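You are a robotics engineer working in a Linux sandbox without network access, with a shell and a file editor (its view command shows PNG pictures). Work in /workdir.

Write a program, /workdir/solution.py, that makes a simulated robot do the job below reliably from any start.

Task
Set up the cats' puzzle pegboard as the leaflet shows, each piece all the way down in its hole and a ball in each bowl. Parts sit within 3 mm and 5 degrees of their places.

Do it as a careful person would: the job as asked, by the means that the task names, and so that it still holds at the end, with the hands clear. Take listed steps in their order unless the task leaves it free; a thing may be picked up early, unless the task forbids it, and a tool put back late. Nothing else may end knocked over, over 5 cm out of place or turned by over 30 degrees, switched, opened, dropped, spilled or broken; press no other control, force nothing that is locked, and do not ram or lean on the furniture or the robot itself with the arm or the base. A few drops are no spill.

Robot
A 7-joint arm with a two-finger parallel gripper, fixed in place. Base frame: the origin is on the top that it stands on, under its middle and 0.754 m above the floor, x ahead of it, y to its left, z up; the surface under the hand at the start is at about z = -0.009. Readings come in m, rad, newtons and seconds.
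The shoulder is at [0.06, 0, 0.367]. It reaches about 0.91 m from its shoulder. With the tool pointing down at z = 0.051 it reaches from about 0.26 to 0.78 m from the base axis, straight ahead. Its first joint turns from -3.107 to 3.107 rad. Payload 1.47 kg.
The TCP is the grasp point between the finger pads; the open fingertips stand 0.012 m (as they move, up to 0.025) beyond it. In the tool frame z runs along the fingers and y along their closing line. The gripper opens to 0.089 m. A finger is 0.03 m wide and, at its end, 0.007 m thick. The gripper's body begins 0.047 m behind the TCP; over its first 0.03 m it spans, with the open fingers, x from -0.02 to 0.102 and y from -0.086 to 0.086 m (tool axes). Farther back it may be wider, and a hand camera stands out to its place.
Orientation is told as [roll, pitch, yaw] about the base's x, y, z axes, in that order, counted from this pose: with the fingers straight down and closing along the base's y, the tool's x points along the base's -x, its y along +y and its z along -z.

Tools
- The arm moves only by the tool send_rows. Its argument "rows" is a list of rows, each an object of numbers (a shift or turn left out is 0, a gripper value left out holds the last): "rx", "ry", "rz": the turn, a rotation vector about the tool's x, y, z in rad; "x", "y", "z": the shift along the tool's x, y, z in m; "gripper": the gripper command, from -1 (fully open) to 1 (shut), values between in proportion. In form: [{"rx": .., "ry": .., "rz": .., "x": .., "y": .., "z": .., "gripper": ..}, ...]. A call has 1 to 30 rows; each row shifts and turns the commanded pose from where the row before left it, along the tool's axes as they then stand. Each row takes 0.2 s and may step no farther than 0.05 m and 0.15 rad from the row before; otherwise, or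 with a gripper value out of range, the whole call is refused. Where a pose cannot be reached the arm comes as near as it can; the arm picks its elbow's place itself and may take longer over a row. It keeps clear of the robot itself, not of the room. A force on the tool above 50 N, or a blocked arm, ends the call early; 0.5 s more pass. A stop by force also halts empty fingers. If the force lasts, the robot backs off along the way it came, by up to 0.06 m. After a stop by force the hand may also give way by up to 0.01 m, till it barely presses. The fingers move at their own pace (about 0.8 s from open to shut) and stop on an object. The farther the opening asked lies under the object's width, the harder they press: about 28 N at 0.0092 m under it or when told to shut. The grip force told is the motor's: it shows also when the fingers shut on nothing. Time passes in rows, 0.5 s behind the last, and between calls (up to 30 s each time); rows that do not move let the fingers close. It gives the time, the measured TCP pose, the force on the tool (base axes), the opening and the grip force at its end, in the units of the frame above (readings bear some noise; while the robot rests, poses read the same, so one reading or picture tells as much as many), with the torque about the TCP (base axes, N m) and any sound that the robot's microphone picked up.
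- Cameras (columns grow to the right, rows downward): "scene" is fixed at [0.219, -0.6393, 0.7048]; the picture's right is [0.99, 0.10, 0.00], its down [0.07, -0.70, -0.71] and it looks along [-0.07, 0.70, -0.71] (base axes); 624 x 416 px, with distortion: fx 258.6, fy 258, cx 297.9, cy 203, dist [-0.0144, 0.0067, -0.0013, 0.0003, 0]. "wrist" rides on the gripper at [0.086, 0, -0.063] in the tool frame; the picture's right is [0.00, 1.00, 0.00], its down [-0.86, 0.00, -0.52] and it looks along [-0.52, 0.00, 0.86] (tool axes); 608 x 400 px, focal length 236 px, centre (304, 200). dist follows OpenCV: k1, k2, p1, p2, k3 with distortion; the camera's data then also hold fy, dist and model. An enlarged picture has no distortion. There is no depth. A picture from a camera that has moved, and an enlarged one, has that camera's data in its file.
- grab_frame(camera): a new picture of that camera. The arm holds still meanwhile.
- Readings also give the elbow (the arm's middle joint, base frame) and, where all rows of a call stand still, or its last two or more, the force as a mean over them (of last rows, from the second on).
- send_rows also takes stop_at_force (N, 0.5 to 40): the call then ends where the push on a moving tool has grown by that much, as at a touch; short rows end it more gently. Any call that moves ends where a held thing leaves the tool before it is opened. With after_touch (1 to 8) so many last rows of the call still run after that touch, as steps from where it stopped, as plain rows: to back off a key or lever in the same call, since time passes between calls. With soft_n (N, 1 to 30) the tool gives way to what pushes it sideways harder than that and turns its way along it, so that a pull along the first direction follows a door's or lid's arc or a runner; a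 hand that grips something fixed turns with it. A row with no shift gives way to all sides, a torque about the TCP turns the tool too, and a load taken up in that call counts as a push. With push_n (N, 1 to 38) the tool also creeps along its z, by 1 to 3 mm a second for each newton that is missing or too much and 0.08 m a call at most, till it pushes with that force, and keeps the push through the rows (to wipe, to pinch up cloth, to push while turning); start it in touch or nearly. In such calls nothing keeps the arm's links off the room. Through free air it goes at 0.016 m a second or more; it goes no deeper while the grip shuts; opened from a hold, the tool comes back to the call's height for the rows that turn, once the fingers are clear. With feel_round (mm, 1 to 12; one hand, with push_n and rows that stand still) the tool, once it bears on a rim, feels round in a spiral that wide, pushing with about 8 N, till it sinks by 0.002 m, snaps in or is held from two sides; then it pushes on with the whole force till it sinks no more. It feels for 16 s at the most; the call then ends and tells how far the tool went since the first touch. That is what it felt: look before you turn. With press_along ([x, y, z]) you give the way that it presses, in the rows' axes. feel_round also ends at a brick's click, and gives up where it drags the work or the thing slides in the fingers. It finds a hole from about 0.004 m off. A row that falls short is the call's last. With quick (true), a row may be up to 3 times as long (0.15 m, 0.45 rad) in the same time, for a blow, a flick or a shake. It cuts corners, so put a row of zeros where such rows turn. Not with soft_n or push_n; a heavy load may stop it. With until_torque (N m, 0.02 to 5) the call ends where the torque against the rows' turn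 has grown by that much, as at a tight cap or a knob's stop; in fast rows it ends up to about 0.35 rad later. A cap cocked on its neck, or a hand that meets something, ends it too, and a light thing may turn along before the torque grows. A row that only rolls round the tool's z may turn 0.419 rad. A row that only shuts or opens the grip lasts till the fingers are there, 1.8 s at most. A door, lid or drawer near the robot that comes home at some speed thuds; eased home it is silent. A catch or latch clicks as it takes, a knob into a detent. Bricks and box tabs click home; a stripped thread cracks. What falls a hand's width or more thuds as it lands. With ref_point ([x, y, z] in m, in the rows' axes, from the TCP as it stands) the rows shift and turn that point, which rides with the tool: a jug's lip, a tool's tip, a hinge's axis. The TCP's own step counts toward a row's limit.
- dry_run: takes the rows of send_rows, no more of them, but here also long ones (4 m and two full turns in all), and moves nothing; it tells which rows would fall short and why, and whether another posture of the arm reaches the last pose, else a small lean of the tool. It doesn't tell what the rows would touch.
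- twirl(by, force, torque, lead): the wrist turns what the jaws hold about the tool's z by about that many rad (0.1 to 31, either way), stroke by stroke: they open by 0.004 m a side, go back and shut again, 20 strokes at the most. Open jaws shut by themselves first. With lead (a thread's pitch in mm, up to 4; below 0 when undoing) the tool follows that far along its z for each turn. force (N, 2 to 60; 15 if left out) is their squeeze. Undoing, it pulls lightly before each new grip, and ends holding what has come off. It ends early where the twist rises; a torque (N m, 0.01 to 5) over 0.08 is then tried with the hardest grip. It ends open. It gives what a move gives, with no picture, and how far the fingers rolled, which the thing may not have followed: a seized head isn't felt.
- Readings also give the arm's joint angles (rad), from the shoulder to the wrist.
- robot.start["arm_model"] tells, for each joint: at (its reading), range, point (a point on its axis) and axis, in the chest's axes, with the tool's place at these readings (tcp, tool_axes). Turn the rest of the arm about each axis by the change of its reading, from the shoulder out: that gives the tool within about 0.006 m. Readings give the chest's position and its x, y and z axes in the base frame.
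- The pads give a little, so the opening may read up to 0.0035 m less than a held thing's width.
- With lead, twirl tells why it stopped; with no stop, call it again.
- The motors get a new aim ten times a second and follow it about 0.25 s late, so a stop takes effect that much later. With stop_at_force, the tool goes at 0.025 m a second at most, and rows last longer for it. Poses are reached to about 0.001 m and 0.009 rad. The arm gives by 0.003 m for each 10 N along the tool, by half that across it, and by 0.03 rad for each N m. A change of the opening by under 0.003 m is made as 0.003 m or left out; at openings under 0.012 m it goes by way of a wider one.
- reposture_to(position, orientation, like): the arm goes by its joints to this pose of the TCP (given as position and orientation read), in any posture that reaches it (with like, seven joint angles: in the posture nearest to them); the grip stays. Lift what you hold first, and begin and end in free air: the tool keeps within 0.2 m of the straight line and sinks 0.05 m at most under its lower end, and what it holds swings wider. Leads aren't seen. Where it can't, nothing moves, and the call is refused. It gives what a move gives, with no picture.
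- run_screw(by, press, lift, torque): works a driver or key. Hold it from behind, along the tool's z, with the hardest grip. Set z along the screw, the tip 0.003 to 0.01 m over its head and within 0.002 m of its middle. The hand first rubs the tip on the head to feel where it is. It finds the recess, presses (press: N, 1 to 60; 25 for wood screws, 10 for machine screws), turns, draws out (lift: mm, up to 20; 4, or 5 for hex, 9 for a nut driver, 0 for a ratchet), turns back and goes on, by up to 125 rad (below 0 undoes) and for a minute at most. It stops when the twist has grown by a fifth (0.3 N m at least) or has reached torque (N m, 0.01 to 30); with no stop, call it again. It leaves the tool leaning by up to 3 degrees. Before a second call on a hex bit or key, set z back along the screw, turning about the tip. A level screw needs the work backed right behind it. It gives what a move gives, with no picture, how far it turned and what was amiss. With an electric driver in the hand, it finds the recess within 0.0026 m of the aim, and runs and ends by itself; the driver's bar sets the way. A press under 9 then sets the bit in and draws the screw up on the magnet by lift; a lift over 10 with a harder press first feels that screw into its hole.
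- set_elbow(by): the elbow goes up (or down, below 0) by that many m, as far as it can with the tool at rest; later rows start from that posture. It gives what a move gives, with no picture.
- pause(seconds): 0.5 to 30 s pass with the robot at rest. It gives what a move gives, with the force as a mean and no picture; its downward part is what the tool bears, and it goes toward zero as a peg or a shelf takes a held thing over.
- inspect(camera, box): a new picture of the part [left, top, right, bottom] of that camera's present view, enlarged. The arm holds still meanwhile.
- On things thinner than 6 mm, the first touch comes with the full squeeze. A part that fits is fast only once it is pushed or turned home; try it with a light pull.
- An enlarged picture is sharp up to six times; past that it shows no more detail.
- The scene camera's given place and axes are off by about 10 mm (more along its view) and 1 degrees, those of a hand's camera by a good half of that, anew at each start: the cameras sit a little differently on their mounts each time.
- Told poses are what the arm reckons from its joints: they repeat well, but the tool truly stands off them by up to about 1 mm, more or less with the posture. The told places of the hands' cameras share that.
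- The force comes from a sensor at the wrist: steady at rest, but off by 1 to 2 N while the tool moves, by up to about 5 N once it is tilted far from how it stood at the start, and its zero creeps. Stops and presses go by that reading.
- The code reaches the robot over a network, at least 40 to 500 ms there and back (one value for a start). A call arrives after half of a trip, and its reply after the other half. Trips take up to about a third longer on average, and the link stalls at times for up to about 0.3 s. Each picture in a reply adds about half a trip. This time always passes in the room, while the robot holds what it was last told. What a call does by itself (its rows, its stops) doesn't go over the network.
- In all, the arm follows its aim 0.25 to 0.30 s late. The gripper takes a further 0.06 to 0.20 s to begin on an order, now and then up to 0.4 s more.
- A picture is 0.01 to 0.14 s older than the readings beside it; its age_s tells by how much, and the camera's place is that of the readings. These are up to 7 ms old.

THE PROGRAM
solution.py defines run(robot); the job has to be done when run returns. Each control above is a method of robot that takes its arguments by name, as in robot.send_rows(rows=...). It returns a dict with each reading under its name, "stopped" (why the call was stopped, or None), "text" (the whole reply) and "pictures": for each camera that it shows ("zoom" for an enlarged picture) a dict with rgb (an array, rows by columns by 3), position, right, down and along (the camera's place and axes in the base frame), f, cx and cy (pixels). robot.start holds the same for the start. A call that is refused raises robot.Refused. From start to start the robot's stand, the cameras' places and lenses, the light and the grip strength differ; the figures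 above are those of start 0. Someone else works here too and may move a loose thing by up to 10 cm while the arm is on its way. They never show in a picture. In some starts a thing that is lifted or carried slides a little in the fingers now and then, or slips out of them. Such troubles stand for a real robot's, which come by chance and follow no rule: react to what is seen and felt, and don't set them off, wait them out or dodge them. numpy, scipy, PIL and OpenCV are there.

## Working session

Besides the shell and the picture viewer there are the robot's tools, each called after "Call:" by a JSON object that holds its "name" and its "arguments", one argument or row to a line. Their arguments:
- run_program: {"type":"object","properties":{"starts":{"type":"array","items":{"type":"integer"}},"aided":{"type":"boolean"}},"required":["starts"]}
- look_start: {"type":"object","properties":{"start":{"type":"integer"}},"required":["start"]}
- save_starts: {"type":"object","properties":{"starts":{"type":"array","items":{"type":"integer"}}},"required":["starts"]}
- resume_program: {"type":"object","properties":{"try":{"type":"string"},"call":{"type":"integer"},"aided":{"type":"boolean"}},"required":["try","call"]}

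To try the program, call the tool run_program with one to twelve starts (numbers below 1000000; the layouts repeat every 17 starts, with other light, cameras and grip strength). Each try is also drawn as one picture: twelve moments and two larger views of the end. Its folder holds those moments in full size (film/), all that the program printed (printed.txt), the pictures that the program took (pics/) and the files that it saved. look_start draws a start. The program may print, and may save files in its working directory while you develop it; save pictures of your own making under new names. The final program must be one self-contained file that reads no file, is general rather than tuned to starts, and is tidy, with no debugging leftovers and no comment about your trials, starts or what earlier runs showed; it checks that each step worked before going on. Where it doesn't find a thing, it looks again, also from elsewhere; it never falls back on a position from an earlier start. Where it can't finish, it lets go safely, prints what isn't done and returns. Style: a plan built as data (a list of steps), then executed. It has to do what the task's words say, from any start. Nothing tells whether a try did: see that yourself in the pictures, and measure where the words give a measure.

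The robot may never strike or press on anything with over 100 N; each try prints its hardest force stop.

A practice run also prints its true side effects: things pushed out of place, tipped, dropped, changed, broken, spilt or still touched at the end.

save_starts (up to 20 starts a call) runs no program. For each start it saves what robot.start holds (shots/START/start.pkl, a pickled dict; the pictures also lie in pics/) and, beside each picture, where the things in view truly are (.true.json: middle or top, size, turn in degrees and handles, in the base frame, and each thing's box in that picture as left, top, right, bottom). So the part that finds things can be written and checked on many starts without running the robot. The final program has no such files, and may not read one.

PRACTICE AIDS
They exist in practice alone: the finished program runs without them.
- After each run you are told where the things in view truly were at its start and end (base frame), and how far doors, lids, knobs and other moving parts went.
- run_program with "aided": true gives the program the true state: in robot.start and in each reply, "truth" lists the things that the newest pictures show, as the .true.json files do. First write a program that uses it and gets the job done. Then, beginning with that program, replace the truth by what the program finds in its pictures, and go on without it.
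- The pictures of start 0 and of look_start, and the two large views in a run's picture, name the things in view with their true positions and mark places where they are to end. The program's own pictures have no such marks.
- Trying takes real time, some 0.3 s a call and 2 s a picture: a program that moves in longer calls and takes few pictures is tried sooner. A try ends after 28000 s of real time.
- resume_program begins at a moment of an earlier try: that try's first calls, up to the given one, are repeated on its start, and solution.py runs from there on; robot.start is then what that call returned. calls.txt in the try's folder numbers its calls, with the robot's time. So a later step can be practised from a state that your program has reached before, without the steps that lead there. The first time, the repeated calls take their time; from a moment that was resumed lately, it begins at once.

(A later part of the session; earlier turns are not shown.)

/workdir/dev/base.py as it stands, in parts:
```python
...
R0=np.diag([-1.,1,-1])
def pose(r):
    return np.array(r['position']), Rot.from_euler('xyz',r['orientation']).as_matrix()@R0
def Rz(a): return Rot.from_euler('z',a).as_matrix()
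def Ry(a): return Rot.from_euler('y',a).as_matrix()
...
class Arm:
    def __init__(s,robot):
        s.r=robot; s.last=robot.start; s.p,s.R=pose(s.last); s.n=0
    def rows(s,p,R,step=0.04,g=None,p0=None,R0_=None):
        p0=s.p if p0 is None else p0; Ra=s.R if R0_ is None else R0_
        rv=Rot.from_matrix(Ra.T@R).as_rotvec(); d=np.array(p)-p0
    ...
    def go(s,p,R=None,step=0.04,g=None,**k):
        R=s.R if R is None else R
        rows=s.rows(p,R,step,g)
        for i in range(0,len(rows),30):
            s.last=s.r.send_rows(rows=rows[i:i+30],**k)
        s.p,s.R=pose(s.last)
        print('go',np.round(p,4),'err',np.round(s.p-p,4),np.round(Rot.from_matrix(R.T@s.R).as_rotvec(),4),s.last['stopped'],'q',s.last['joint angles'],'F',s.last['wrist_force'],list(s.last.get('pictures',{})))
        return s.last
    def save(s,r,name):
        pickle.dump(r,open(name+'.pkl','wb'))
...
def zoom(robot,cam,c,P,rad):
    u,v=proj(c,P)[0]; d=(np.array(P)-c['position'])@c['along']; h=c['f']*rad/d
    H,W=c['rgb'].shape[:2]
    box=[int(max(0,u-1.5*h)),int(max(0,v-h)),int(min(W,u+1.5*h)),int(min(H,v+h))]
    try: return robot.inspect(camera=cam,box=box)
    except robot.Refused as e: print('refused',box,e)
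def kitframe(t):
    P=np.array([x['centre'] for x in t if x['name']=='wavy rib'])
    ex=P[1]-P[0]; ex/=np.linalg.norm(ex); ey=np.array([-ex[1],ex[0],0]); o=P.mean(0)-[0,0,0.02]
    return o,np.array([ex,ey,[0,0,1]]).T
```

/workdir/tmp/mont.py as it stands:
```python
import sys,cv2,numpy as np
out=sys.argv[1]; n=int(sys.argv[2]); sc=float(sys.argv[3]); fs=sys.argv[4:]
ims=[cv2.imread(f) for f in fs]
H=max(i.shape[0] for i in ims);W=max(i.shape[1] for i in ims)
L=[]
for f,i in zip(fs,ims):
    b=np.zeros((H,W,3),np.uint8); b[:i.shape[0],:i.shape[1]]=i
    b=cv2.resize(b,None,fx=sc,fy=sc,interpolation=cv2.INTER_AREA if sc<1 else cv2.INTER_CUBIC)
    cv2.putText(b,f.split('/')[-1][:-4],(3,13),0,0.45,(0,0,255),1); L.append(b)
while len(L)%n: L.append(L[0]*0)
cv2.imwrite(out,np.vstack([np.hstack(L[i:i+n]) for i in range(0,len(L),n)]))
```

View /workdir/tmp/m.png

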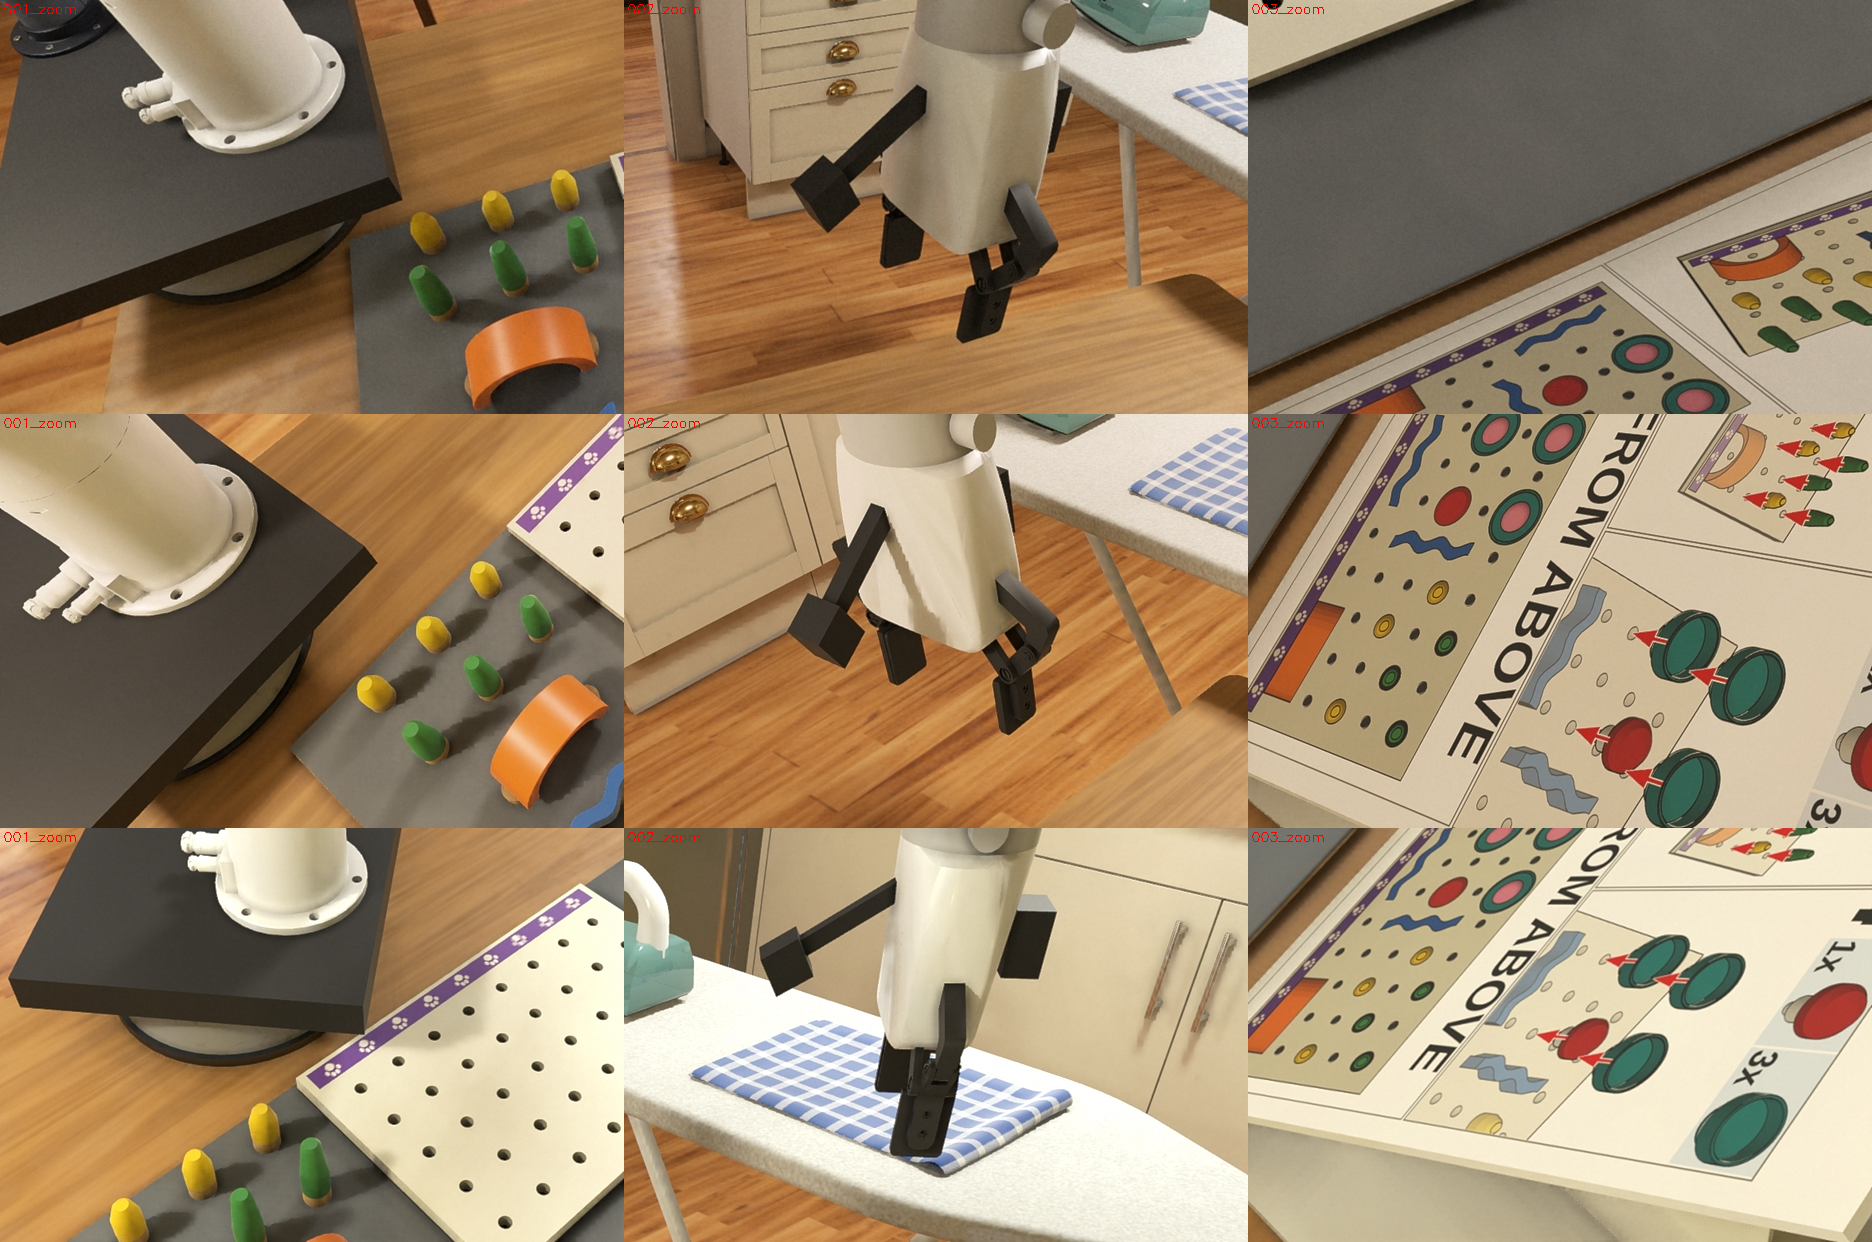

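```bash
cd /workdir; cat > tmp/tri.py <<'E'
import json,numpy as np
def cam(f): return {k:(np.array(v) if isinstance(v,list) else v) for k,v in json.load(open(f)).items()}
def ray(c,u,v):
    d=c['along']+c['right']*(u-c['cx'])/c['f']+c['down']*(v-c['cy'])/c['f']; return c['position'],d/np.linalg.norm(d)
def atz(c,u,v,z):
    o,d=ray(c,u,v); return o+d*(z-o[2])/d[2]
def tri(L):
    A=0;b=0
    for c,u,v in L:
        o,d=ray(c,u,v); M=np.eye(3)-np.outer(d,d); A=A+M; b=b+M@o
    return np.linalg.solve(A,b)
if __name__=='__main__':
    c4,c5,c0=[cam(f'runs/004_start{s}/pics/001_zoom.json') for s in (4,5,0)]
    print(tri([(c4,388,178),(c5,364,546-414),(c0,364,1005-828)]),tri([(c4,402,197),(c5,377,563-414),(c0,363,1033-828)]))
    for c,u,v in [(c4,388,178),(c5,364,546-414),(c0,364,1005-828),(c0,10,978-828)]: print(atz(c,u,v,0.1))
    c=cam('runs/003_start3/pics/002_wrist.json'); b=cam('runs/003_start3/pics/005_wrist.json'); d=cam('runs/003_start3/pics/010_wrist.json')
    print('leaf',atz(c,166,101,0),atz(c,430,103,0),tri([(c,166,101),(b,1443-1248,136)]))
    s=cam('shots/3/pics/000_scene.json')
    print(tri([(c,430,103),(s,192,691-416)]), tri([(c,448,301),(s,70,628-416)]), tri([(c,146,299),(s,155,497-416)]))
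    print('holes',[atz(d,u,v-414,0.011).round(3) for u,v in [(168,567),(432,567),(123,423),(474,425),(147,593),(453,593)]])
    import pickle
    m=pickle.load(open('shots/0/start.pkl','rb'))['arm_model']
    from scipy.spatial.transform import Rotation as Rot
    for st in (0,3,4):
        m=pickle.load(open(f'shots/{st}/start.pkl','rb'))['arm_model']
        R=np.eye(3);t=np.zeros(3)
        for i in range(7):
            p=R@m['point'][i]+t; a=R@m['axis'][i]; 
            if st==0: print(i,p.round(4),a.round(3))
            Q=Rot.from_rotvec(-a*m['at'][i]).as_matrix(); R=Q@R; t=Q@(t-p)+p
        print((R@m['tcp']+t).round(4),(R@np.array(m['tool_axes']).T).round(3).tolist())
E
python3 tmp/tri.py
```

```text
[ 0.1377798  -0.12771924  0.11038773] [ 0.13764083 -0.12831082  0.07962228]
[ 0.14735569 -0.13698348  0.1       ]
[ 0.14083639 -0.11535944  0.1       ]
[ 0.12411193 -0.10681712  0.1       ]
[-0.16272946 -0.1066671   0.1       ]
leaf [ 0.49089259 -0.22340409  0.        ] [0.49375961 0.19887663 0.        ] [ 0.48874299 -0.22027226  0.00294803]
[ 0.5092462   0.21125986 -0.02171082] [0.66158383 0.21378163 0.25177732] [ 0.66776694 -0.23141053  0.24358167]
holes [array([ 0.355, -0.154,  0.011]), array([0.355, 0.139, 0.011]), array([ 0.229, -0.154,  0.011]), array([0.231, 0.14 , 0.011]), array([ 0.387, -0.189,  0.011]), array([0.388, 0.173, 0.011])]
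0 [0.06 0.   0.  ] [0. 0. 1.]
1 [0.06 0.   0.  ] [0. 1. 0.]
2 [0.06  0.    0.293] [-0. -0.  1.]
3 [ 0.1125 -0.      0.2931] [-0.  1. -0.]
4 [0.035  0.     0.6355] [-0.  0.  1.]
5 [0.035  0.     0.6355] [-0.  1. -0.]
6 [-0.041   0.      0.7325] [-0.  0.  1.]
[-0.041   0.      0.8823] [[-1.0, 0.0, -0.0], [-0.0, -1.0, 0.0], [-0.0, 0.0, 1.0]]
[-0.0408  0.      0.8822] [[-1.0, 0.0, 0.0], [-0.0, -1.0, 0.0], [0.0, 0.0, 1.0]]
[-0.041   0.      0.8823] [[-1.0, 0.0, 0.0], [-0.0, -1.0, -0.0], [0.0, -0.0, 1.0]]
```

```bash
cd /workdir; cat > dev/e3.py <<'E'
def run(robot):
    a=Arm(robot); c=robot.start['pictures']['scene']; T=robot.start['truth']
    o,K=kitframe(T)
    B=np.array([0.272,0.0,0.02])
    data=[]
    def shot():
        r=robot.grab_frame(camera='wrist'); data.append((a.last,r))
    r=robot.reposture_to(position=[0.4,0,0.25],orientation=[0,0,0.0+3.1],like=[0,-0.5,0,2.6,0,1.0,0]); print(r['text']); a.last=r; a.p,a.R=pose(r)
    for yaw,tilt,d in [(3.14,0.0,0.2),(2.3,0.2,0.2),(1.57,0,0.22),(1.57,0.45,0.25),(3.14,0.45,0.22),(4.0,0.2,0.2),(4.7,0,0.22),(4.7,0.45,0.25)]:
        R=Rz(yaw)@Ry(tilt)@R0
        p=B-R@(np.array([0.086,0,-0.063])+(d+0.03)*np.array([-0.517,0,0.856]))
        a.go(p,R); shot()
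    R=Rz(3.14)@R0
    a.go([0.33,0,0.06],R); shot()
    robot.inspect(camera='wrist',box=[229,150,379,250])
    print('small moves')
    for row in [{}, {}, dict(x=0.0003),dict(x=0.0003),dict(x=0.0003),dict(x=-0.0003),dict(x=-0.0003),dict(x=-0.0003),dict(y=0.001),dict(y=-0.001),dict(ry=0.005),dict(ry=0.005),dict(ry=-0.005),dict(ry=-0.005),dict(z=0.01),dict(z=-0.01),{}]:
        r=robot.send_rows(rows=[row or dict(x=0)]); print(row,r['time_s'],r['position'],r['orientation'],r['wrist_force'],r['joint angles'])
    a.last=r; a.p,a.R=pose(r)
    for g in (-0.5,0,0.5,1):
        r=robot.send_rows(rows=[dict(gripper=g)]); print(g,r['time_s'],r['finger_gap'],r['finger_force']); a.last=r; shot()
    r=a.go([0.33,0,0.03],R,step=0.002,stop_at_force=4); print(r['text'])
    r=robot.pause(seconds=0.5); print(r['text'])
    a.go([0.33,0,0.1],R)
    a.save(data,'cal')
E
cat dev/base.py dev/e3.py > solution.py
```

```text
(no output)
```

Call:
{"name": "run_program", "arguments": {
  "starts": [3],
  "aided": true
}}

```text
start 3: the program ran to its end; ended at 61 s after 48 calls; force stops 0; side effects: none; picture: runs/005_start3/film.png
truly, at the start (base frame, m): wavy rib middle [0.383, 0.281, 0.021], turned -91.0 degrees; wavy rib middle [0.376, -0.279, 0.021], turned -91.0 degrees; short cone middle [0.177, -0.216, 0.023], turned -91.0 degrees; short cone middle [0.176, -0.276, 0.023], turned -91.0 degrees; short cone middle [0.175, -0.336, 0.023], turned -91.0 degrees; paw bowl middle [0.312, 0.23, 0.024], turned -91.0 degrees; paw bowl middle [0.268, 0.307, 0.024], turned -91.0 degrees; paw bowl middle [0.314, 0.382, 0.024], turned -91.0 degrees; arched tunnel middle [0.311, -0.278, 0.031], turned -91.0 degrees; tall cone middle [0.24, -0.217, 0.035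], turned -91.0 degrees; tall cone middle [0.239, -0.277, 0.035], turned -91.0 degrees; tall cone middle [0.238, -0.337, 0.035], turned -91.0 degrees; toadstool peg middle [0.237, 0.228, 0.031], turned -91.0 degrees; rattle ball middle [0.178, 0.259, 0.017], turned -91.0 degrees; rattle ball middle [0.179, 0.321, 0.017], turned -91.0 degrees; rattle ball middle [0.179, 0.383, 0.017], turned -91.0 degrees
truly, at the end (base frame, m): wavy rib middle [0.383, 0.281, 0.021], turned -91.0 degrees; short cone middle [0.177, -0.216, 0.023], turned -91.0 degrees; short cone middle [0.176, -0.276, 0.023], turned -91.0 degrees; short cone middle [0.175, -0.336, 0.023], turned -91.0 degrees; paw bowl middle [0.312, 0.23, 0.024], turned -91.0 degrees; paw bowl middle [0.268, 0.307, 0.024], turned -91.0 degrees; paw bowl middle [0.314, 0.382, 0.024], turned -91.0 degrees; arched tunnel middle [0.311, -0.278, 0.031], turned -91.0 degrees; tall cone middle [0.24, -0.217, 0.035], turned -91.0 degrees; tall cone middle [0.239, -0.277, 0.035], turned -91.0 degrees; tall cone middle [0.238, -0.337, 0.035], turned -91.0 degrees; toadstool peg middle [0.237, 0.228, 0.031], turned -91.0 degrees; rattle ball middle [0.178, 0.259, 0.017], turned -91.0 degrees; rattle ball middle [0.179, 0.321, 0.017], turned -91.0 degrees; rattle ball middle [0.179, 0.383, 0.017], turned -91.0 degrees; puzzle work board middle [0.319, 0.002, 0.002], turned -91.0 degrees
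73, 1.4, 0.974]
{'ry': 0.005} 39.7 [0.329, 0.0011, 0.0593] [0.0, -0.003, -3.141] [-0.3, 0.3, -0.3] [1.321, -1.478, -1.822, 2.789, -1.773, 1.4, 0.974]
{'ry': 0.005} 40.8 [0.3293, 0.0009, 0.0594] [0.0, 0.005, -3.142] [-0.4, -0.1, -0.3] [1.314, -1.478, -1.826, 2.794, -1.784, 1.395, 0.974]
{'ry': -0.005} 41.9 [0.3293, 0.001, 0.0594] [0.0, 0.005, -3.142] [-0.3, 0.0, -0.2] [1.314, -1.478, -1.826, 2.794, -1.784, 1.395, 0.974]
{'ry': -0.005} 43.0 [0.3294, 0.0012, 0.0594] [0.0, -0.004, -3.14] [0.1, 0.0, -0.2] [1.323, -1.478, -1.822, 2.787, -1.772, 1.4, 0.974]
{'z': 0.01} 44.1 [0.3296, 0.0007, 0.0502] [0.0, -0.006, -3.142] [-0.7, 0.4, 0.2] [1.335, -1.478, -1.859, 2.777, -1.805, 1.386, 0.979]
{'z': -0.01} 45.3 [0.3294, 0.0011, 0.0594] [0.0, -0.004, -3.14] [-0.2, 0.2, -0.4] [1.325, -1.471, -1.822, 2.789, -1.772, 1.395, 0.976]
{} 46.4 [0.3295, 0.001, 0.0592] [0.0, -0.004, -3.142] [-0.3, 0.2, -0.5] [1.325, -1.471, -1.824, 2.787, -1.772, 1.393, 0.976]
-0.5 47.8 0.0668 0.0
0 49.9 0.0439 0.0
0.5 51.9 0.022 0.1
1 54.0 0.0 22.4
go [0.33 0.   0.03] err [-0.0002  0.0001  0.0114] [-0.     -0.004  -0.0012] stopped in row 12: the force on the tool changed by as much as was asked; the commanded pose now lies on the row's line, as far along as the tool got q [1.34, -1.487, -1.894, 2.768, -1.84, 1.379, 0.977] F [-0.3, 0.4, -0.3] []
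time_s: 57.9
position: [0.3298, 0.0001, 0.0414]
orientation: [0.0, -0.004, -3.142]
wrist_force: [-0.3, 0.4, -0.3]
wrist_torque: [-0.05, -0.03, 0.01]
finger_gap: 0.0
finger_force: 22.7
joint angles: [1.34, -1.487, -1.894, 2.768, -1.84, 1.379, 0.977]
elbow: [0.041, -0.297, 0.3749]
joints allow a turn about the tool's z of: [2.269, -4.014]
chest position: [-0.0001, -0.0001, 0.3672]
chest axes: [[1.0, 0.0, 0.0], [0.0, 1.0, 0.0], [0.0, 0.0, 1.0]]
stopped in row 12: the force on the tool changed by as much as was asked; the commanded pose now lies on the row's line, as far along as the tool got
time_s: 59.2
position: [0.3299, 0.0, 0.0414]
orientation: [0.0, -0.004, -3.142]
wrist_force: [-0.4, 0.2, -0.3]
mean force: [-0.34, 0.23, -0.27]
wrist_torque: [-0.03, -0.05, 0.01]
finger_gap: 0.0
finger_force: 22.2
joint angles: [1.34, -1.487, -1.894, 2.768, -1.84, 1.379, 0.977]
elbow: [0.041, -0.297, 0.3749]
chest position: [-0.0001, -0.0001, 0.3672]
chest axes: [[1.0, 0.0, 0.0], [0.0, 1.0, 0.0], [0.0, 0.0, 1.0]]
go [0.33 0.   0.1 ] err [-0.001  -0.      0.0005] [ 0.002   0.005  -0.0012] None q [1.272, -1.471, -1.655, 2.824, -1.623, 1.445, 0.953] F [-0.7, -0.1, -0.2] []
```

```bash
cd /workdir; head -36 runs/005_start3/printed.txt | cut -c1-220; python3 tmp/mont.py tmp/m.png 4 0.75 $(ls runs/005_start3/pics/*.png | tail -n +4 | head -13 | grep -v xx | sed '11d')
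```

```text
time_s: 3.8
position: [0.4001, 0.0, 0.2497]
orientation: [0.0, -0.004, 3.096]
wrist_force: [0.0, 0.2, 0.2]
wrist_torque: [-0.03, -0.01, 0.01]
finger_gap: 0.0887
finger_force: 0.1
joint angles: [-0.133, -0.332, 0.131, 2.609, 0.056, 0.866, 0.002]
elbow: [0.0152, 0.013, 0.6609]
chest position: [-0.0001, -0.0001, 0.3672]
chest axes: [[1.0, 0.0, 0.0], [0.0, 1.0, 0.0], [0.0, 0.0, 1.0]]
go [ 3.049e-01 -1.000e-04  1.539e-01] err [ 0.0004 -0.0005 -0.0006] [ 0.      0.004  -0.0032] None q [-0.089, -0.424, 0.117, 3.03, 0.093, 0.531, -0.063] F [-0.1, 0.3, 0.0] []
go [ 0.2758 -0.0042  0.1577] err [-0.0002 -0.0002  0.0001] [0.0036 0.004  0.002 ] None q [0.735, -0.995, -0.974, 3.142, -1.216, 1.007, 1.709] F [-0.1, -0.5, -0.2] []
go [ 0.272  -0.0432  0.171 ] err [0.0004 0.     0.0007] [-0.004 -0.     0.001] None q [0.583, -1.002, -1.037, 3.026, -0.976, 1.066, 2.042] F [0.0, 0.6, -0.7] []
go [0.272  0.0239 0.2046] err [-0.0004  0.0013  0.0001] [ 0.0026 -0.001   0.0009] None q [1.005, -0.651, -0.536, 2.916, -0.737, 1.215, 2.588] F [-0.3, -1.6, 0.8] []
go [0.2453 0.     0.1748] err [0.0153 0.0145 0.0165] [-0.3796 -0.0104  0.8019] None q [1.382, -1.646, -1.033, 3.159, -1.381, 1.915, 2.215] F [0.2, -0.9, 0.0] []
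go [0.2757 0.0043 0.1577] err [-0.0141  0.01    0.0335] [-0.5383  0.165   1.6003] None q [1.552, -2.023, -1.157, 3.161, -1.538, 2.316, 2.173] F [0.2, -1.2, -0.2] []
go [0.2725 0.0432 0.171 ] err [-0.01   -0.0275  0.02  ] [-0.5097  0.1806  2.2728] None q [1.534, -2.03, -1.161, 3.164, -1.543, 2.302, 2.093] F [0.2, -1.3, -0.1] []
go [ 0.2717 -0.0239  0.2046] err [-0.0081  0.0397 -0.0126] [-1.0032 -0.0488  2.0767] None q [1.541, -2.025, -1.155, 3.164, -1.545, 2.302, 2.08] F [0.2, -1.0, -0.3] []
go [0.33 0.   0.06] err [-0.0008  0.0012 -0.0008] [-0.     -0.005  -0.0032] None q [1.323, -1.48, -1.822, 2.787, -1.772, 1.401, 0.972] F [-0.1, -0.2, -0.2] []
small moves
{} 28.4 [0.3292, 0.0012, 0.0595] [0.0, -0.003, -3.141] [-0.4, -0.1, -0.7] [1.321, -1.48, -1.822, 2.789, -1.773, 1.401, 0.974]
{} 29.6 [0.3292, 0.0012, 0.0595] [0.0, -0.003, -3.141] [-0.1, 0.0, -0.6] [1.321, -1.48, -1.822, 2.789, -1.773, 1.401, 0.974]
{'x': 0.0003} 30.8 [0.3292, 0.0012, 0.0595] [0.0, -0.003, -3.141] [-0.5, 0.0, -0.3] [1.321, -1.48, -1.822, 2.789, -1.773, 1.401, 0.974]
{'x': 0.0003} 31.9 [0.3301, 0.001, 0.0596] [0.0, -0.003, -3.141] [-0.6, 0.0, -0.2] [1.325, -1.48, -1.822, 2.786, -1.772, 1.401, 0.974]
{'x': 0.0003} 33.0 [0.3301, 0.001, 0.0596] [0.0, -0.003, -3.141] [-0.5, -0.1, -0.1] [1.325, -1.48, -1.822, 2.786, -1.772, 1.401, 0.974]
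{'x': -0.0003} 34.1 [0.3301, 0.001, 0.0596] [0.0, -0.003, -3.141] [-0.5, 0.0, -0.2] [1.325, -1.48, -1.822, 2.786, -1.772, 1.401, 0.974]
{'x': -0.0003} 35.3 [0.3301, 0.001, 0.0596] [0.0, -0.003, -3.141] [-0.6, -0.1, -0.3] [1.325, -1.48, -1.822, 2.786, -1.772, 1.401, 0.974]
{'x': -0.0003} 36.4 [0.3292, 0.0008, 0.0594] [0.0, -0.003, -3.141] [-0.3, -0.1, -0.4] [1.321, -1.478, -1.822, 2.789, -1.773, 1.401, 0.974]
{'y': 0.001} 37.4 [0.3292, -0.0, 0.0594] [0.0, -0.003, -3.141] [-0.1, 0.2, -0.3] [1.318, -1.478, -1.822, 2.789, -1.773, 1.4, 0.97]
{'y': -0.001} 38.6 [0.329, 0.0011, 0.0593] [0.0, -0.003, -3.141] [-0.5, 0.3, 0.0] [1.321, -1.478, -1.822, 2.789, -1.773, 1.4, 0.974]
{'ry': 0.005} 39.7 [0.329, 0.0011, 0.0593] [0.0, -0.003, -3.141] [-0.3, 0.3, -0.3] [1.321, -1.478, -1.822, 2.789, -1.773, 1.4, 0.974]
{'ry': 0.005} 40.8 [0.3293, 0.0009, 0.0594] [0.0, 0.005, -3.142] [-0.4, -0.1, -0.3] [1.314, -1.478, -1.826, 2.794, -1.784, 1.395, 0.974]
{'ry': -0.005} 41.9 [0.3293, 0.001, 0.0594] [0.0, 0.005, -3.142] [-0.3, 0.0, -0.2] [1.314, -1.478, -1.826, 2.794, -1.784, 1.395, 0.974]
{'ry': -0.005} 43.0 [0.3294, 0.0012, 0.0594] [0.0, -0.004, -3.14] [0.1, 0.0, -0.2] [1.323, -1.478, -1.822, 2.787, -1.772, 1.4, 0.974]
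{'z': 0.01} 44.1 [0.3296, 0.0007, 0.0502] [0.0, -0.006, -3.142] [-0.7, 0.4, 0.2] [1.335, -1.478, -1.859, 2.777, -1.805, 1.386, 0.979]
```

View /workdir/tmp/m.png

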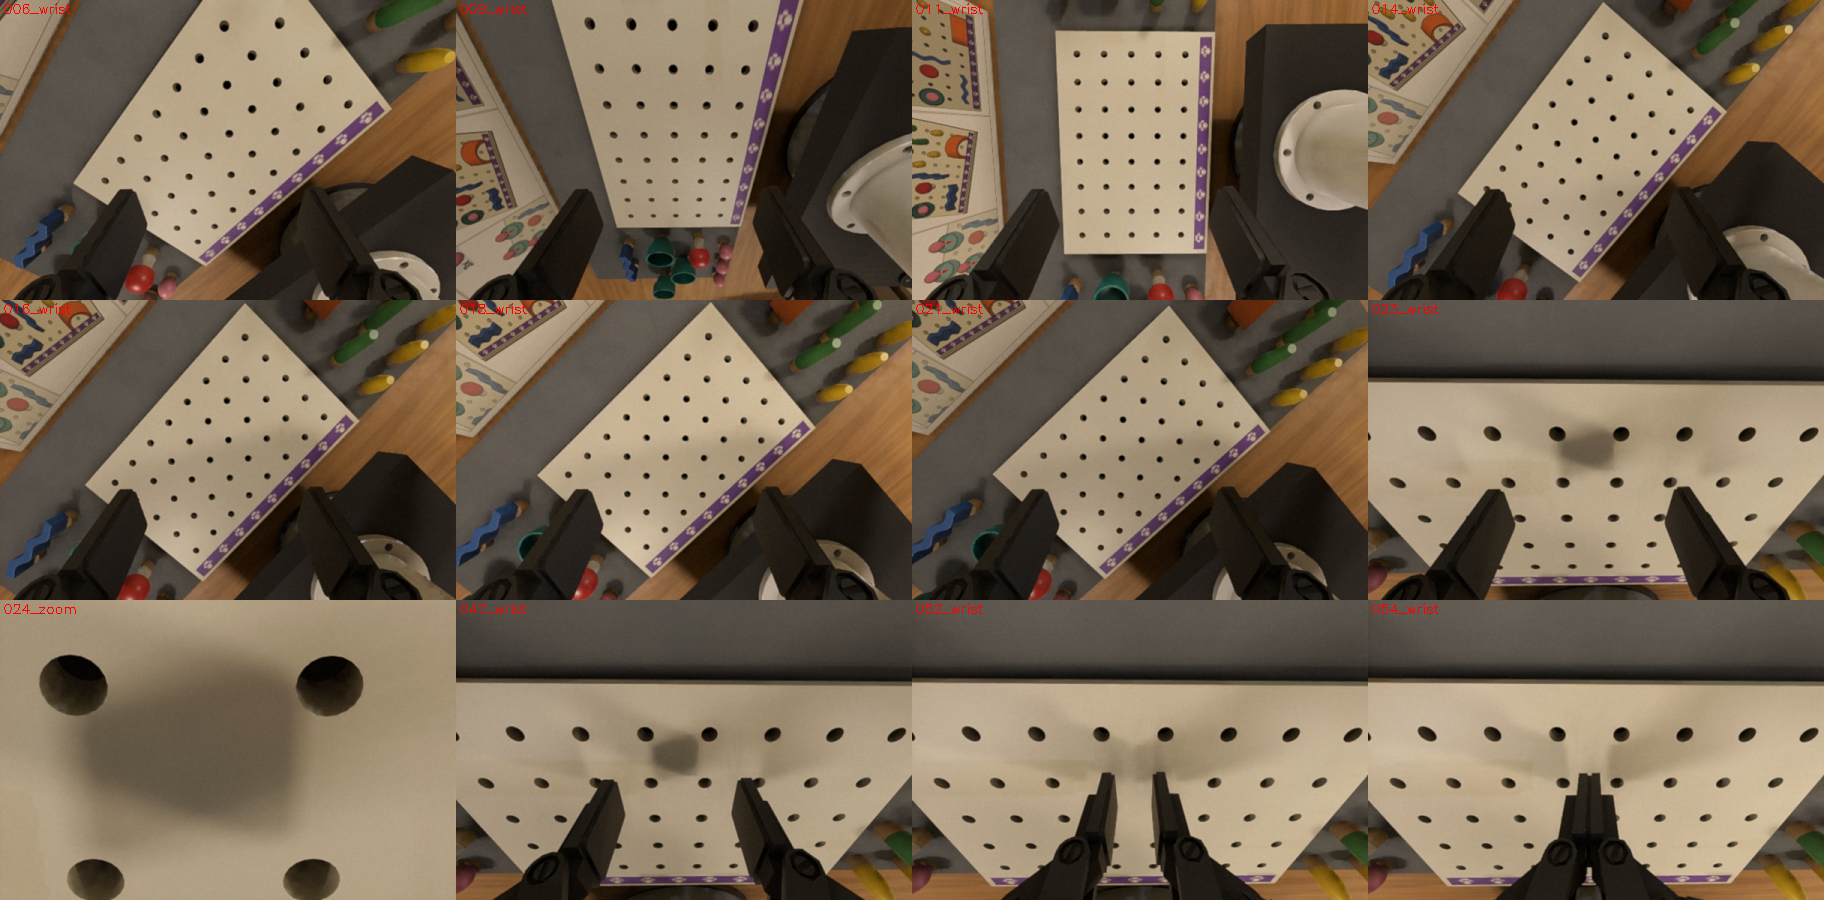

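```bash
cd /workdir; cat > dev/cal0.py <<'E'
import numpy as np,cv2,pickle,sys
from scipy.spatial.transform import Rotation as Rot
from scipy.optimize import least_squares
from scipy.ndimage import map_coordinates
sys.path.insert(0,'dev')
from base import *
class Cam:
    def __init__(s,c,fix=np.zeros(6)):
        A=np.array([c['right'],c['down'],c['along']]).T
        s.R=A@Rot.from_rotvec(fix[3:]).as_matrix(); s.p=np.array(c['position'])+A@fix[:3]; s.f=c['f']; s.c=np.array([c['cx'],c['cy']])-0.5
    def proj(s,P):
        Q=(P-s.p)@s.R; return Q[...,:2]/Q[...,2:]*s.f+s.c
    def atz(s,uv,z):
        d=np.c_[(uv-s.c)/s.f,np.ones(len(uv))]@s.R.T; return s.p+d*((z-s.p[2])/d[:,2:])
def blobs(rgb):
    g=cv2.GaussianBlur(rgb[...,1].astype(np.float32),(0,0),0.7)
    bg=cv2.morphologyEx(g,cv2.MORPH_CLOSE,cv2.getStructuringElement(cv2.MORPH_ELLIPSE,(27,27)))
    m=((g<0.72*bg)&(bg>110)).astype(np.uint8)
    n,l,st,ce=cv2.connectedComponentsWithStats(m)
    return ce[1:][(st[1:,4]>10)&(st[1:,4]<600)]
G=np.array([[(i-3.5)*.04,(j-2)*.04,0] for i in range(8) for j in range(5)])
def holes(pic,cam,H):
    g=cv2.GaussianBlur(pic['rgb'].astype(np.float32).mean(2),(0,0),0.5)
    B=cam.atz(blobs(pic['rgb']),H[0,2]); out=[]
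    an=np.arange(32)*np.pi/16; D=np.c_[np.cos(an),np.sin(an),0*an]; rr=np.arange(0.002,0.0085,0.0001)
    for k,h in enumerate(H):
        d=np.linalg.norm(B-h,axis=1)
        if d.min()>0.016: continue
        c=B[d.argmin()].copy()
        for it in range(3):
            uv=cam.proj(c+D[:,None]*rr[None,:,None])
            v=map_coordinates(g,[uv[...,1],uv[...,0]],order=3,cval=np.nan)
            gr=np.maximum(np.diff(v,axis=1),0); w=np.maximum(gr-0.5*gr.max(1,keepdims=True),0)+1e-9
            r=(w*(rr[1:]+rr[:-1])/2).sum(1)/w.sum(1)
            if np.isnan(r).any(): break
            A=np.c_[D[:,:2],np.ones(32)]; x=np.linalg.lstsq(A,r,rcond=None)[0]; c[:2]+=x[:2]; e=(A@x-r).std()
        else:
            if e<0.0003: out.append((k,cam.proj(c),x[2],e))
    return out
def calib(pics,b,free=False,verbose=True):
    x=np.r_[np.zeros(6),b,1,0,0,1]
    def H(x): return (G*x[10])@(Rz(x[9])@Rot.from_rotvec([x[11],x[12],0]).as_matrix()).T+x[6:9]
    def cam(p,x):
        c=Cam(p,x[:6]); c.f*=x[13]; return c
    for it in range(2):
        obs=[holes(p,cam(p,x),H(x)) for p in pics]
        def res(x,split=False):
            r=[(cam(p,x).proj(H(x)[[o[0] for o in ob]])-np.array([o[1] for o in ob])).ravel() for p,ob in zip(pics,obs)]
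            if split: return r
            return np.concatenate(r+[(x[10:]-[1,0,0,1])*(1 if free else 1e6)])
        x=least_squares(res,x,x_scale=0.01,loss='soft_l1').x
    if verbose:
        print(x.round(4))
        for r,ob in zip(res(x,True),obs): print(len(ob),r.reshape(-1,2).mean(0).round(2),r.reshape(-1,2).std(0).round(2),np.median([o[2] for o in ob]).round(5))
    return x,H(x)
if __name__=='__main__':
    np.set_printoptions(suppress=True,linewidth=200)
    for s in range(5):
        d=pickle.load(open(f'shots/{s}/start.pkl','rb')); p,R=pose(d); c=Cam(d['pictures']['wrist']); print((R.T@(c.p-p)).round(4),(R.T@c.R).round(4).tolist())
    D=pickle.load(open('runs/005_start3/cal.pkl','rb'))
    pics=[d[1]['pictures']['wrist'] for d in D][:9]; print(D[0][1].keys())
    calib(pics,[0.29,0,0.016,-np.pi/2]); calib(pics,[0.29,0,0.016,-np.pi/2],True)
E
python3 dev/cal0.py
```

```text
[ 0.0876 -0.0014 -0.0629] [[0.0007, -0.8561, -0.5169], [1.0, 0.0003, 0.0009], [-0.0006, -0.5169, 0.8561]]
[ 0.0873 -0.0013 -0.0631] [[0.002, -0.8566, -0.5161], [1.0, 0.0024, 0.0001], [0.0011, -0.5161, 0.8566]]
[ 0.0872 -0.0015 -0.063 ] [[0.0017, -0.8557, -0.5174], [1.0, 0.0013, 0.0011], [-0.0002, -0.5174, 0.8557]]
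[ 0.0871 -0.0017 -0.0631] [[0.0001, -0.856, -0.5169], [1.0, 0.0006, -0.0009], [0.001, -0.5169, 0.856]]
[ 0.0873 -0.0018 -0.0629] [[0.0009, -0.8557, -0.5175], [1.0, 0.0002, 0.0012], [-0.001, -0.5175, 0.8557]]
dict_keys(['stopped', 'text', 'taken', 'truth', 'pictures'])
[ 0.0049  0.0044  0.009   0.0024  0.0066  0.0142  0.2794  0.0022  0.0171 -1.5888  1.     -0.     -0.      1.    ]
38 [0.11 0.  ] [0.17 0.08] 0.0047
38 [-0.1  -0.08] [0.1  0.05] 0.0047
39 [0.13 0.  ] [0.08 0.09] 0.00466
40 [ 0.07 -0.15] [0.12 0.19] 0.00455
38 [0.03 0.07] [0.08 0.11] 0.00458
39 [-0.12 -0.03] [0.07 0.1 ] 0.00459
39 [-0.21  0.  ] [0.08 0.1 ] 0.00458
39 [0.09 0.07] [0.06 0.08] 0.00458
26 [0.   0.08] [0.39 0.13] 0.00492
[ 0.0048  0.0041  0.0083  0.0013  0.0068  0.0143  0.2794  0.0022  0.017  -1.5887  1.0016 -0.001  -0.0005  1.0027]
38 [0.12 0.01] [0.12 0.06] 0.00471
38 [-0.1  -0.03] [0.09 0.05] 0.00471
39 [0.11 0.01] [0.1  0.08] 0.00466
40 [ 0.05 -0.14] [0.08 0.12] 0.00456
38 [0.02 0.08] [0.07 0.07] 0.00458
39 [-0.13 -0.02] [0.07 0.08] 0.0046
39 [-0.22  0.02] [0.11 0.11] 0.00458
39 [0.08 0.09] [0.1  0.08] 0.00459
26 [ 0.06 -0.03] [0.1 0.1] 0.00494
```

```bash
cd /workdir; python3 - <<'E'
s=open('dev/base.py').read()
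s=s.replace("""        s.p,s.R=pose(s.last)
        print('go',np.round(p,4),'err',np.round(s.p-p,4),np.round(Rot.from_matrix(R.T@s.R).as_rotvec(),4),s.last['stopped'],'q',s.last['joint angles'],'F',s.last['wrist_force'],list(s.last.get('pictures',{})))
""","""        mp,mR=pose(s.last)
        s.p,s.R=(mp,mR) if s.last['stopped'] else (np.array(p,float),R)
        print('go',np.round(p,4),'err',np.round((mp-p)*1000,1),np.round(Rot.from_matrix(R.T@mR).as_rotvec()*1000),(s.last['stopped'] or '')[:50],'F',s.last['wrist_force'],'gap',s.last['finger_gap'])
""")
s=s.replace("    def save(","""    def rep(s,p,R,like=None):
        k=dict(like=like) if like else {}
        s.last=s.r.reposture_to(position=list(map(float,p)),orientation=Rot.from_matrix(R@R0).as_euler('xyz').tolist(),**k); s.p,s.R=np.array(p,float),R
    def grip(s,gap):
        s.last=s.r.send_rows(rows=[dict(gripper=float(np.clip(1-2*gap/0.0888,-1,1)))]+[dict(x=0)]*2); l=s.last
        print('grip',gap,l['finger_gap'],l['finger_force'],l['position'],l['wrist_force'],l['wrist_torque'])
    def save(""")
open('dev/base.py','w').write(s+"np.set_printoptions(suppress=True,linewidth=200)\n")
E
cat > dev/e4.py <<'E'
def run(robot):
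    a=Arm(robot); c=robot.start['pictures']['scene']
    o=np.array([0.2794,0.0022,0.001]); K=Rz(-1.5888)
    data={}
    def shot(n,box=None):
        r=robot.grab_frame(camera='wrist') if box is None else robot.inspect(camera='wrist',box=box); data[n]=(a.last,r)
    home=[0,-0.5,0,2.6,0,1.0,0]
    Rd=K@Rz(-np.pi/2)@R0
    a.rep([0.4,0,0.25],Rd,home)
    for name,src,dst,h,w in [('tunnel',(.28,.035),(.1,-.08),.059,.04),('rib',(-.28,.1),(-.1,-.08),.043,.02),('tall',(.22,-.037),(.06,.08),.042,.022),('short',(.34,-.1),(.14,0),.042,.022),('toad',(-.225,-.045),(-.06,0),.06,.04),('bowl',(-.228,.03),(-.14,.08),.05,.054)]:
        print('==',name)
        P=o+K@[*src,h]; Q=o+K@[*dst,h+.002]
        R=Rd if name!='toad' else Rz(0.7)@Rd
        a.go(P+[0,0,.08],R,g=-1); shot(name+'0'); shot(name+'1',[229,100,379,200])
        a.grip(w+.012); a.go(P,step=.015); a.grip(0)
        a.go(P+[0,0,.006],step=.002); a.go(P+[0,0,.08],step=.01); shot(name+'2',[184,150,424,390])
        a.go([0.36,0.0,0.25],Rd)
        X=np.array([0.33,0.27,0.42]); v=X-c['position']; v/=np.linalg.norm(v); z=np.array([0,0,-1.]); z-=v*(z@v); z/=np.linalg.norm(z)
        Rv=np.array([-v,np.cross(z,-v),z]).T
        a.go(X,Rv); data[name+'3']=(a.last,zoom(robot,'scene',c,X+z*0.015,0.05))
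        a.go(X,Rv@Rz(1.57)); data[name+'4']=(a.last,zoom(robot,'scene',c,X+z*0.015,0.05))
        if name=='short':
            data['hand1']=(a.last,zoom(robot,'scene',c,X-z*0.07,0.13)); a.go(X,Rv); data['hand0']=(a.last,zoom(robot,'scene',c,X-z*0.07,0.13))
        a.go([0.36,0.0,0.25],Rd); a.go(Q+[0,0,.06],Rd); a.go(Q+[0,0,.02],step=.02); shot(name+'5',[184,150,424,390])
        r=a.go(Q-[0,0,.003],step=.002,stop_at_force=5)
        if a.p[2]>Q[2]+.003:
            r=robot.send_rows(rows=[dict(x=0)]*5,push_n=12,feel_round=4); print(r['text']); a.last=r; a.p,a.R=pose(r)
        a.grip(w+.012); a.go(a.p+[0,0,.1],step=.02); shot(name+'6')
        print([t for t in data[name+'6'][1]['truth'] if np.linalg.norm(np.array(t['centre'][:2])-Q[:2])<.03])
    a.save(data,'d')
E
cat dev/base.py dev/e4.py > solution.py
```

```text
(no output)
```

Call:
{"name": "run_program", "arguments": {
  "starts": [3],
  "aided": true
}}

```text
start 3: the program ran to its end; ended at 260 s after 136 calls; force stops 0; side effects: none; picture: runs/006_start3/film.png
truly, at the start (base frame, m): wavy rib middle [0.383, 0.281, 0.021], turned -91.0 degrees; wavy rib middle [0.376, -0.279, 0.021], turned -91.0 degrees; short cone middle [0.177, -0.216, 0.023], turned -91.0 degrees; short cone middle [0.176, -0.276, 0.023], turned -91.0 degrees; short cone middle [0.175, -0.336, 0.023], turned -91.0 degrees; paw bowl middle [0.312, 0.23, 0.024], turned -91.0 degrees; paw bowl middle [0.268, 0.307, 0.024], turned -91.0 degrees; paw bowl middle [0.314, 0.382, 0.024], turned -91.0 degrees; arched tunnel middle [0.311, -0.278, 0.031], turned -91.0 degrees; tall cone middle [0.24, -0.217, 0.035], turned -91.0 degrees; tall cone middle [0.239, -0.277, 0.035], turned -91.0 degrees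; tall cone middle [0.238, -0.337, 0.035], turned -91.0 degrees; toadstool peg middle [0.237, 0.228, 0.031], turned -91.0 degrees; rattle ball middle [0.178, 0.259, 0.017], turned -91.0 degrees; rattle ball middle [0.179, 0.321, 0.017], turned -91.0 degrees; rattle ball middle [0.179, 0.383, 0.017], turned -91.0 degrees
truly, at the end (base frame, m): wavy rib middle [0.383, 0.281, 0.021], turned -91.0 degrees; wavy rib middle [0.376, -0.279, 0.021], turned -91.0 degrees; short cone middle [0.177, -0.216, 0.023], turned -91.0 degrees; short cone middle [0.176, -0.276, 0.023], turned -91.0 degrees; short cone middle [0.175, -0.336, 0.023], turned -91.0 degrees; paw bowl middle [0.312, 0.23, 0.024], turned -91.0 degrees; paw bowl middle [0.268, 0.306, 0.024], turned -91.0 degrees; paw bowl middle [0.314, 0.382, 0.024], turned -91.0 degrees; arched tunnel middle [0.31, -0.278, 0.031], turned -91.0 degrees; tall cone middle [0.24, -0.217, 0.035], turned -91.0 degrees; tall cone middle [0.239, -0.277, 0.035], turned -91.0 degrees; tall cone middle [0.238, -0.337, 0.035], turned -91.0 degrees; toadstool peg middle [0.237, 0.228, 0.031], turned -91.0 degrees; rattle ball middle [0.178, 0.259, 0.017], turned -91.0 degrees; rattle ball middle [0.179, 0.321, 0.017], turned -91.0 degrees; rattle ball middle [0.179, 0.383, 0.017], turned -91.0 degrees
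 -0.5] [-0.03, -0.06, 0.01]
go [0.2385 0.228  0.061 ] err [12.   4.4 75.1] [ 2. -4.  1.]  F [-0.1, 0.0, -0.3] gap 0.052
grip 0 0.0 22.4 [0.2498, 0.2327, 0.1358] [0.0, 0.0, -0.7] [-0.01, -0.01, 0.01]
go [0.2385 0.228  0.067 ] err [11.3  4.7 74.7] [ 2. -2. -1.]  F [-0.5, 0.0, -0.7] gap 0.0
go [0.2385 0.228  0.141 ] err [11.6  4.4 75.6] [ 2. -2. -1.]  F [-0.5, -0.1, -0.6] gap 0.0
go [0.36 0.   0.25] err [12.5  5.1 75.3] [ 4. -2. -0.]  F [-0.4, 0.6, -0.6] gap 0.0
go [0.33 0.27 0.42] err [12.3  6.1 75. ] [ 9. -2.  0.]  F [0.6, 2.8, -0.9] gap 0.0
go [0.33 0.27 0.42] err [12.1  5.4 75. ] [-3. -5. -1.]  F [0.6, 3.4, -1.1] gap 0.0
go [0.36 0.   0.25] err [11.8  4.8 75.2] [ 0. -3.  1.]  F [-0.1, -0.1, -0.4] gap 0.0
go [0.2805 0.0622 0.123 ] err [11.4  4.4 76. ] [-4. -2. -0.]  F [0.0, 0.3, 0.1] gap 0.0
go [0.2805 0.0622 0.083 ] err [11.4  3.9 75.9] [-4. -3. -0.]  F [-0.2, 0.2, 0.2] gap 0.0
go [0.2805 0.0622 0.06  ] err [11.8  4.  76.2] [-2. -2. -0.]  F [-0.3, -0.5, -0.6] gap 0.0
grip 0.052000000000000005 0.052 0.0 [0.2923, 0.0663, 0.1362] [-0.5, -0.1, -0.6] [0.01, -0.08, 0.01]
go [0.2805 0.0622 0.16  ] err [11.8  3.9 76.4] [ 0.  0. -0.]  F [-0.6, -0.1, -0.3] gap 0.052
[]
== bowl
go [0.3135 0.2296 0.131 ] err [11.6  4.1 75.8] [-5. -2.  2.]  F [-0.3, 0.0, -0.4] gap 0.0887
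grip 0.066 0.0661 0.1 [0.3248, 0.2336, 0.2068] [-0.5, 0.0, -0.6] [-0.01, -0.07, 0.01]
go [0.3135 0.2296 0.051 ] err [11.5  3.5 75.1] [-5. -5. -2.]  F [0.1, 0.0, -0.5] gap 0.0661
grip 0 0.0 23.2 [0.3251, 0.2335, 0.1263] [0.0, 0.1, -0.4] [-0.02, -0.01, 0.01]
go [0.3135 0.2296 0.057 ] err [11.6  3.5 75.4] [-5. -3. -2.]  F [-0.5, 0.4, -0.7] gap 0.0
go [0.3135 0.2296 0.131 ] err [11.3  4.9 76. ] [-4. -3. -2.]  F [-0.7, 0.4, 0.0] gap 0.0
go [0.36 0.   0.25] err [12.   3.9 76.6] [-0. -3. -0.]  F [-0.3, 0.1, -0.6] gap 0.0
go [0.33 0.27 0.42] err [11.8  5.1 75.4] [ 3. -4.  2.]  F [0.5, 2.8, -1.0] gap 0.0
go [0.33 0.27 0.42] err [12.   4.7 75.9] [-4. -5.  6.]  F [-0.1, 2.8, -0.7] gap 0.0
go [0.36 0.   0.25] err [11.6  4.1 76.9] [-3. -7. -0.]  F [-0.8, 0.0, -0.3] gap 0.0
go [0.3619 0.1407 0.113 ] err [10.9  3.3 76. ] [-9. -7. -0.]  F [-0.9, 0.3, -0.6] gap 0.0
go [0.3619 0.1407 0.073 ] err [10.7  3.2 77. ] [-6. -7. -0.]  F [-0.6, 0.4, -0.4] gap 0.0
go [0.3619 0.1407 0.05  ] err [11.1  3.  76.6] [-4. -6. -0.]  F [-0.7, -0.2, 0.0] gap 0.0
grip 0.066 0.0655 0.1 [0.3727, 0.1437, 0.1264] [-0.5, 0.0, 0.0] [0.0, -0.07, 0.01]
go [0.3619 0.1407 0.15  ] err [11.5  3.5 77.1] [-4. -6. -0.]  F [-0.8, 0.2, -0.1] gap 0.0655
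[]
```

```bash
cd /workdir; head -8 runs/006_start3/printed.txt | cut -c1-160; head -4 runs/006_start3/calls.txt;  python3 -c "
import pickle
d=pickle.load(open('runs/006_start3/d.pkl','rb'));print(d['tunnel0'][0]['text'])"
```

```text
== tunnel
go [ 0.3094 -0.2784  0.14  ] err [0.9 0.6 0. ] [ 4. -2. -2.]  F [-0.4, -0.1, -0.3] gap 0.0887
grip 0.052000000000000005 0.052 0.1 [0.3093, -0.2787, 0.1402] [-0.3, 0.2, -0.5] [-0.04, -0.04, 0.01]
go [ 0.3094 -0.2784  0.06  ] err [ 0.7 -1.7 12.6] [19.  3. -4.]  F [-6.0, 6.4, 32.8] gap 0.0527
grip 0 0.0544 27.6 [0.3105, -0.2794, 0.0716] [-5.8, 7.4, 31.2] [0.45, 0.22, 0.06]
go [ 0.3094 -0.2784  0.066 ] err [ 1.8 -0.4  8. ] [ 2. -2. -4.]  F [-3.9, 4.7, 19.7] gap 0.0508
go [ 0.3094 -0.2784  0.14  ] err [ -0.7   0.3 -48.3] [3. 0. 5.] stopped in row 3: the held thing left the tool; th F [-0.8, 0.2, -0.5] gap 0.016
go [0.36 0.   0.25] err [-1.2  0.6  0. ] [0. 0. 2.]  F [-0.5, 0.2, -0.4] gap 0.0
1 3.8 s reposture_to
2 7.1 s send_rows
3 7.4 s grab_frame
4 8.0 s inspect
time_s: 7.1
position: [0.3103, -0.2778, 0.14]
orientation: [-0.004, -0.002, 3.126]
wrist_force: [-0.4, -0.1, -0.3]
wrist_torque: [0.02, -0.05, 0.0]
finger_gap: 0.0887
finger_force: 0.0
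joint angles: [-0.454, 0.073, -0.375, 2.597, 0.061, 0.48, -0.867]
elbow: [0.115, -0.0479, 0.6561]
joints allow a turn about the tool's z of: [4.712, -2.094]
chest position: [-0.0001, -0.0001, 0.3672]
chest axes: [[1.0, 0.0, 0.0], [0.0, 1.0, 0.0], [0.0, 0.0, 1.0]]
```

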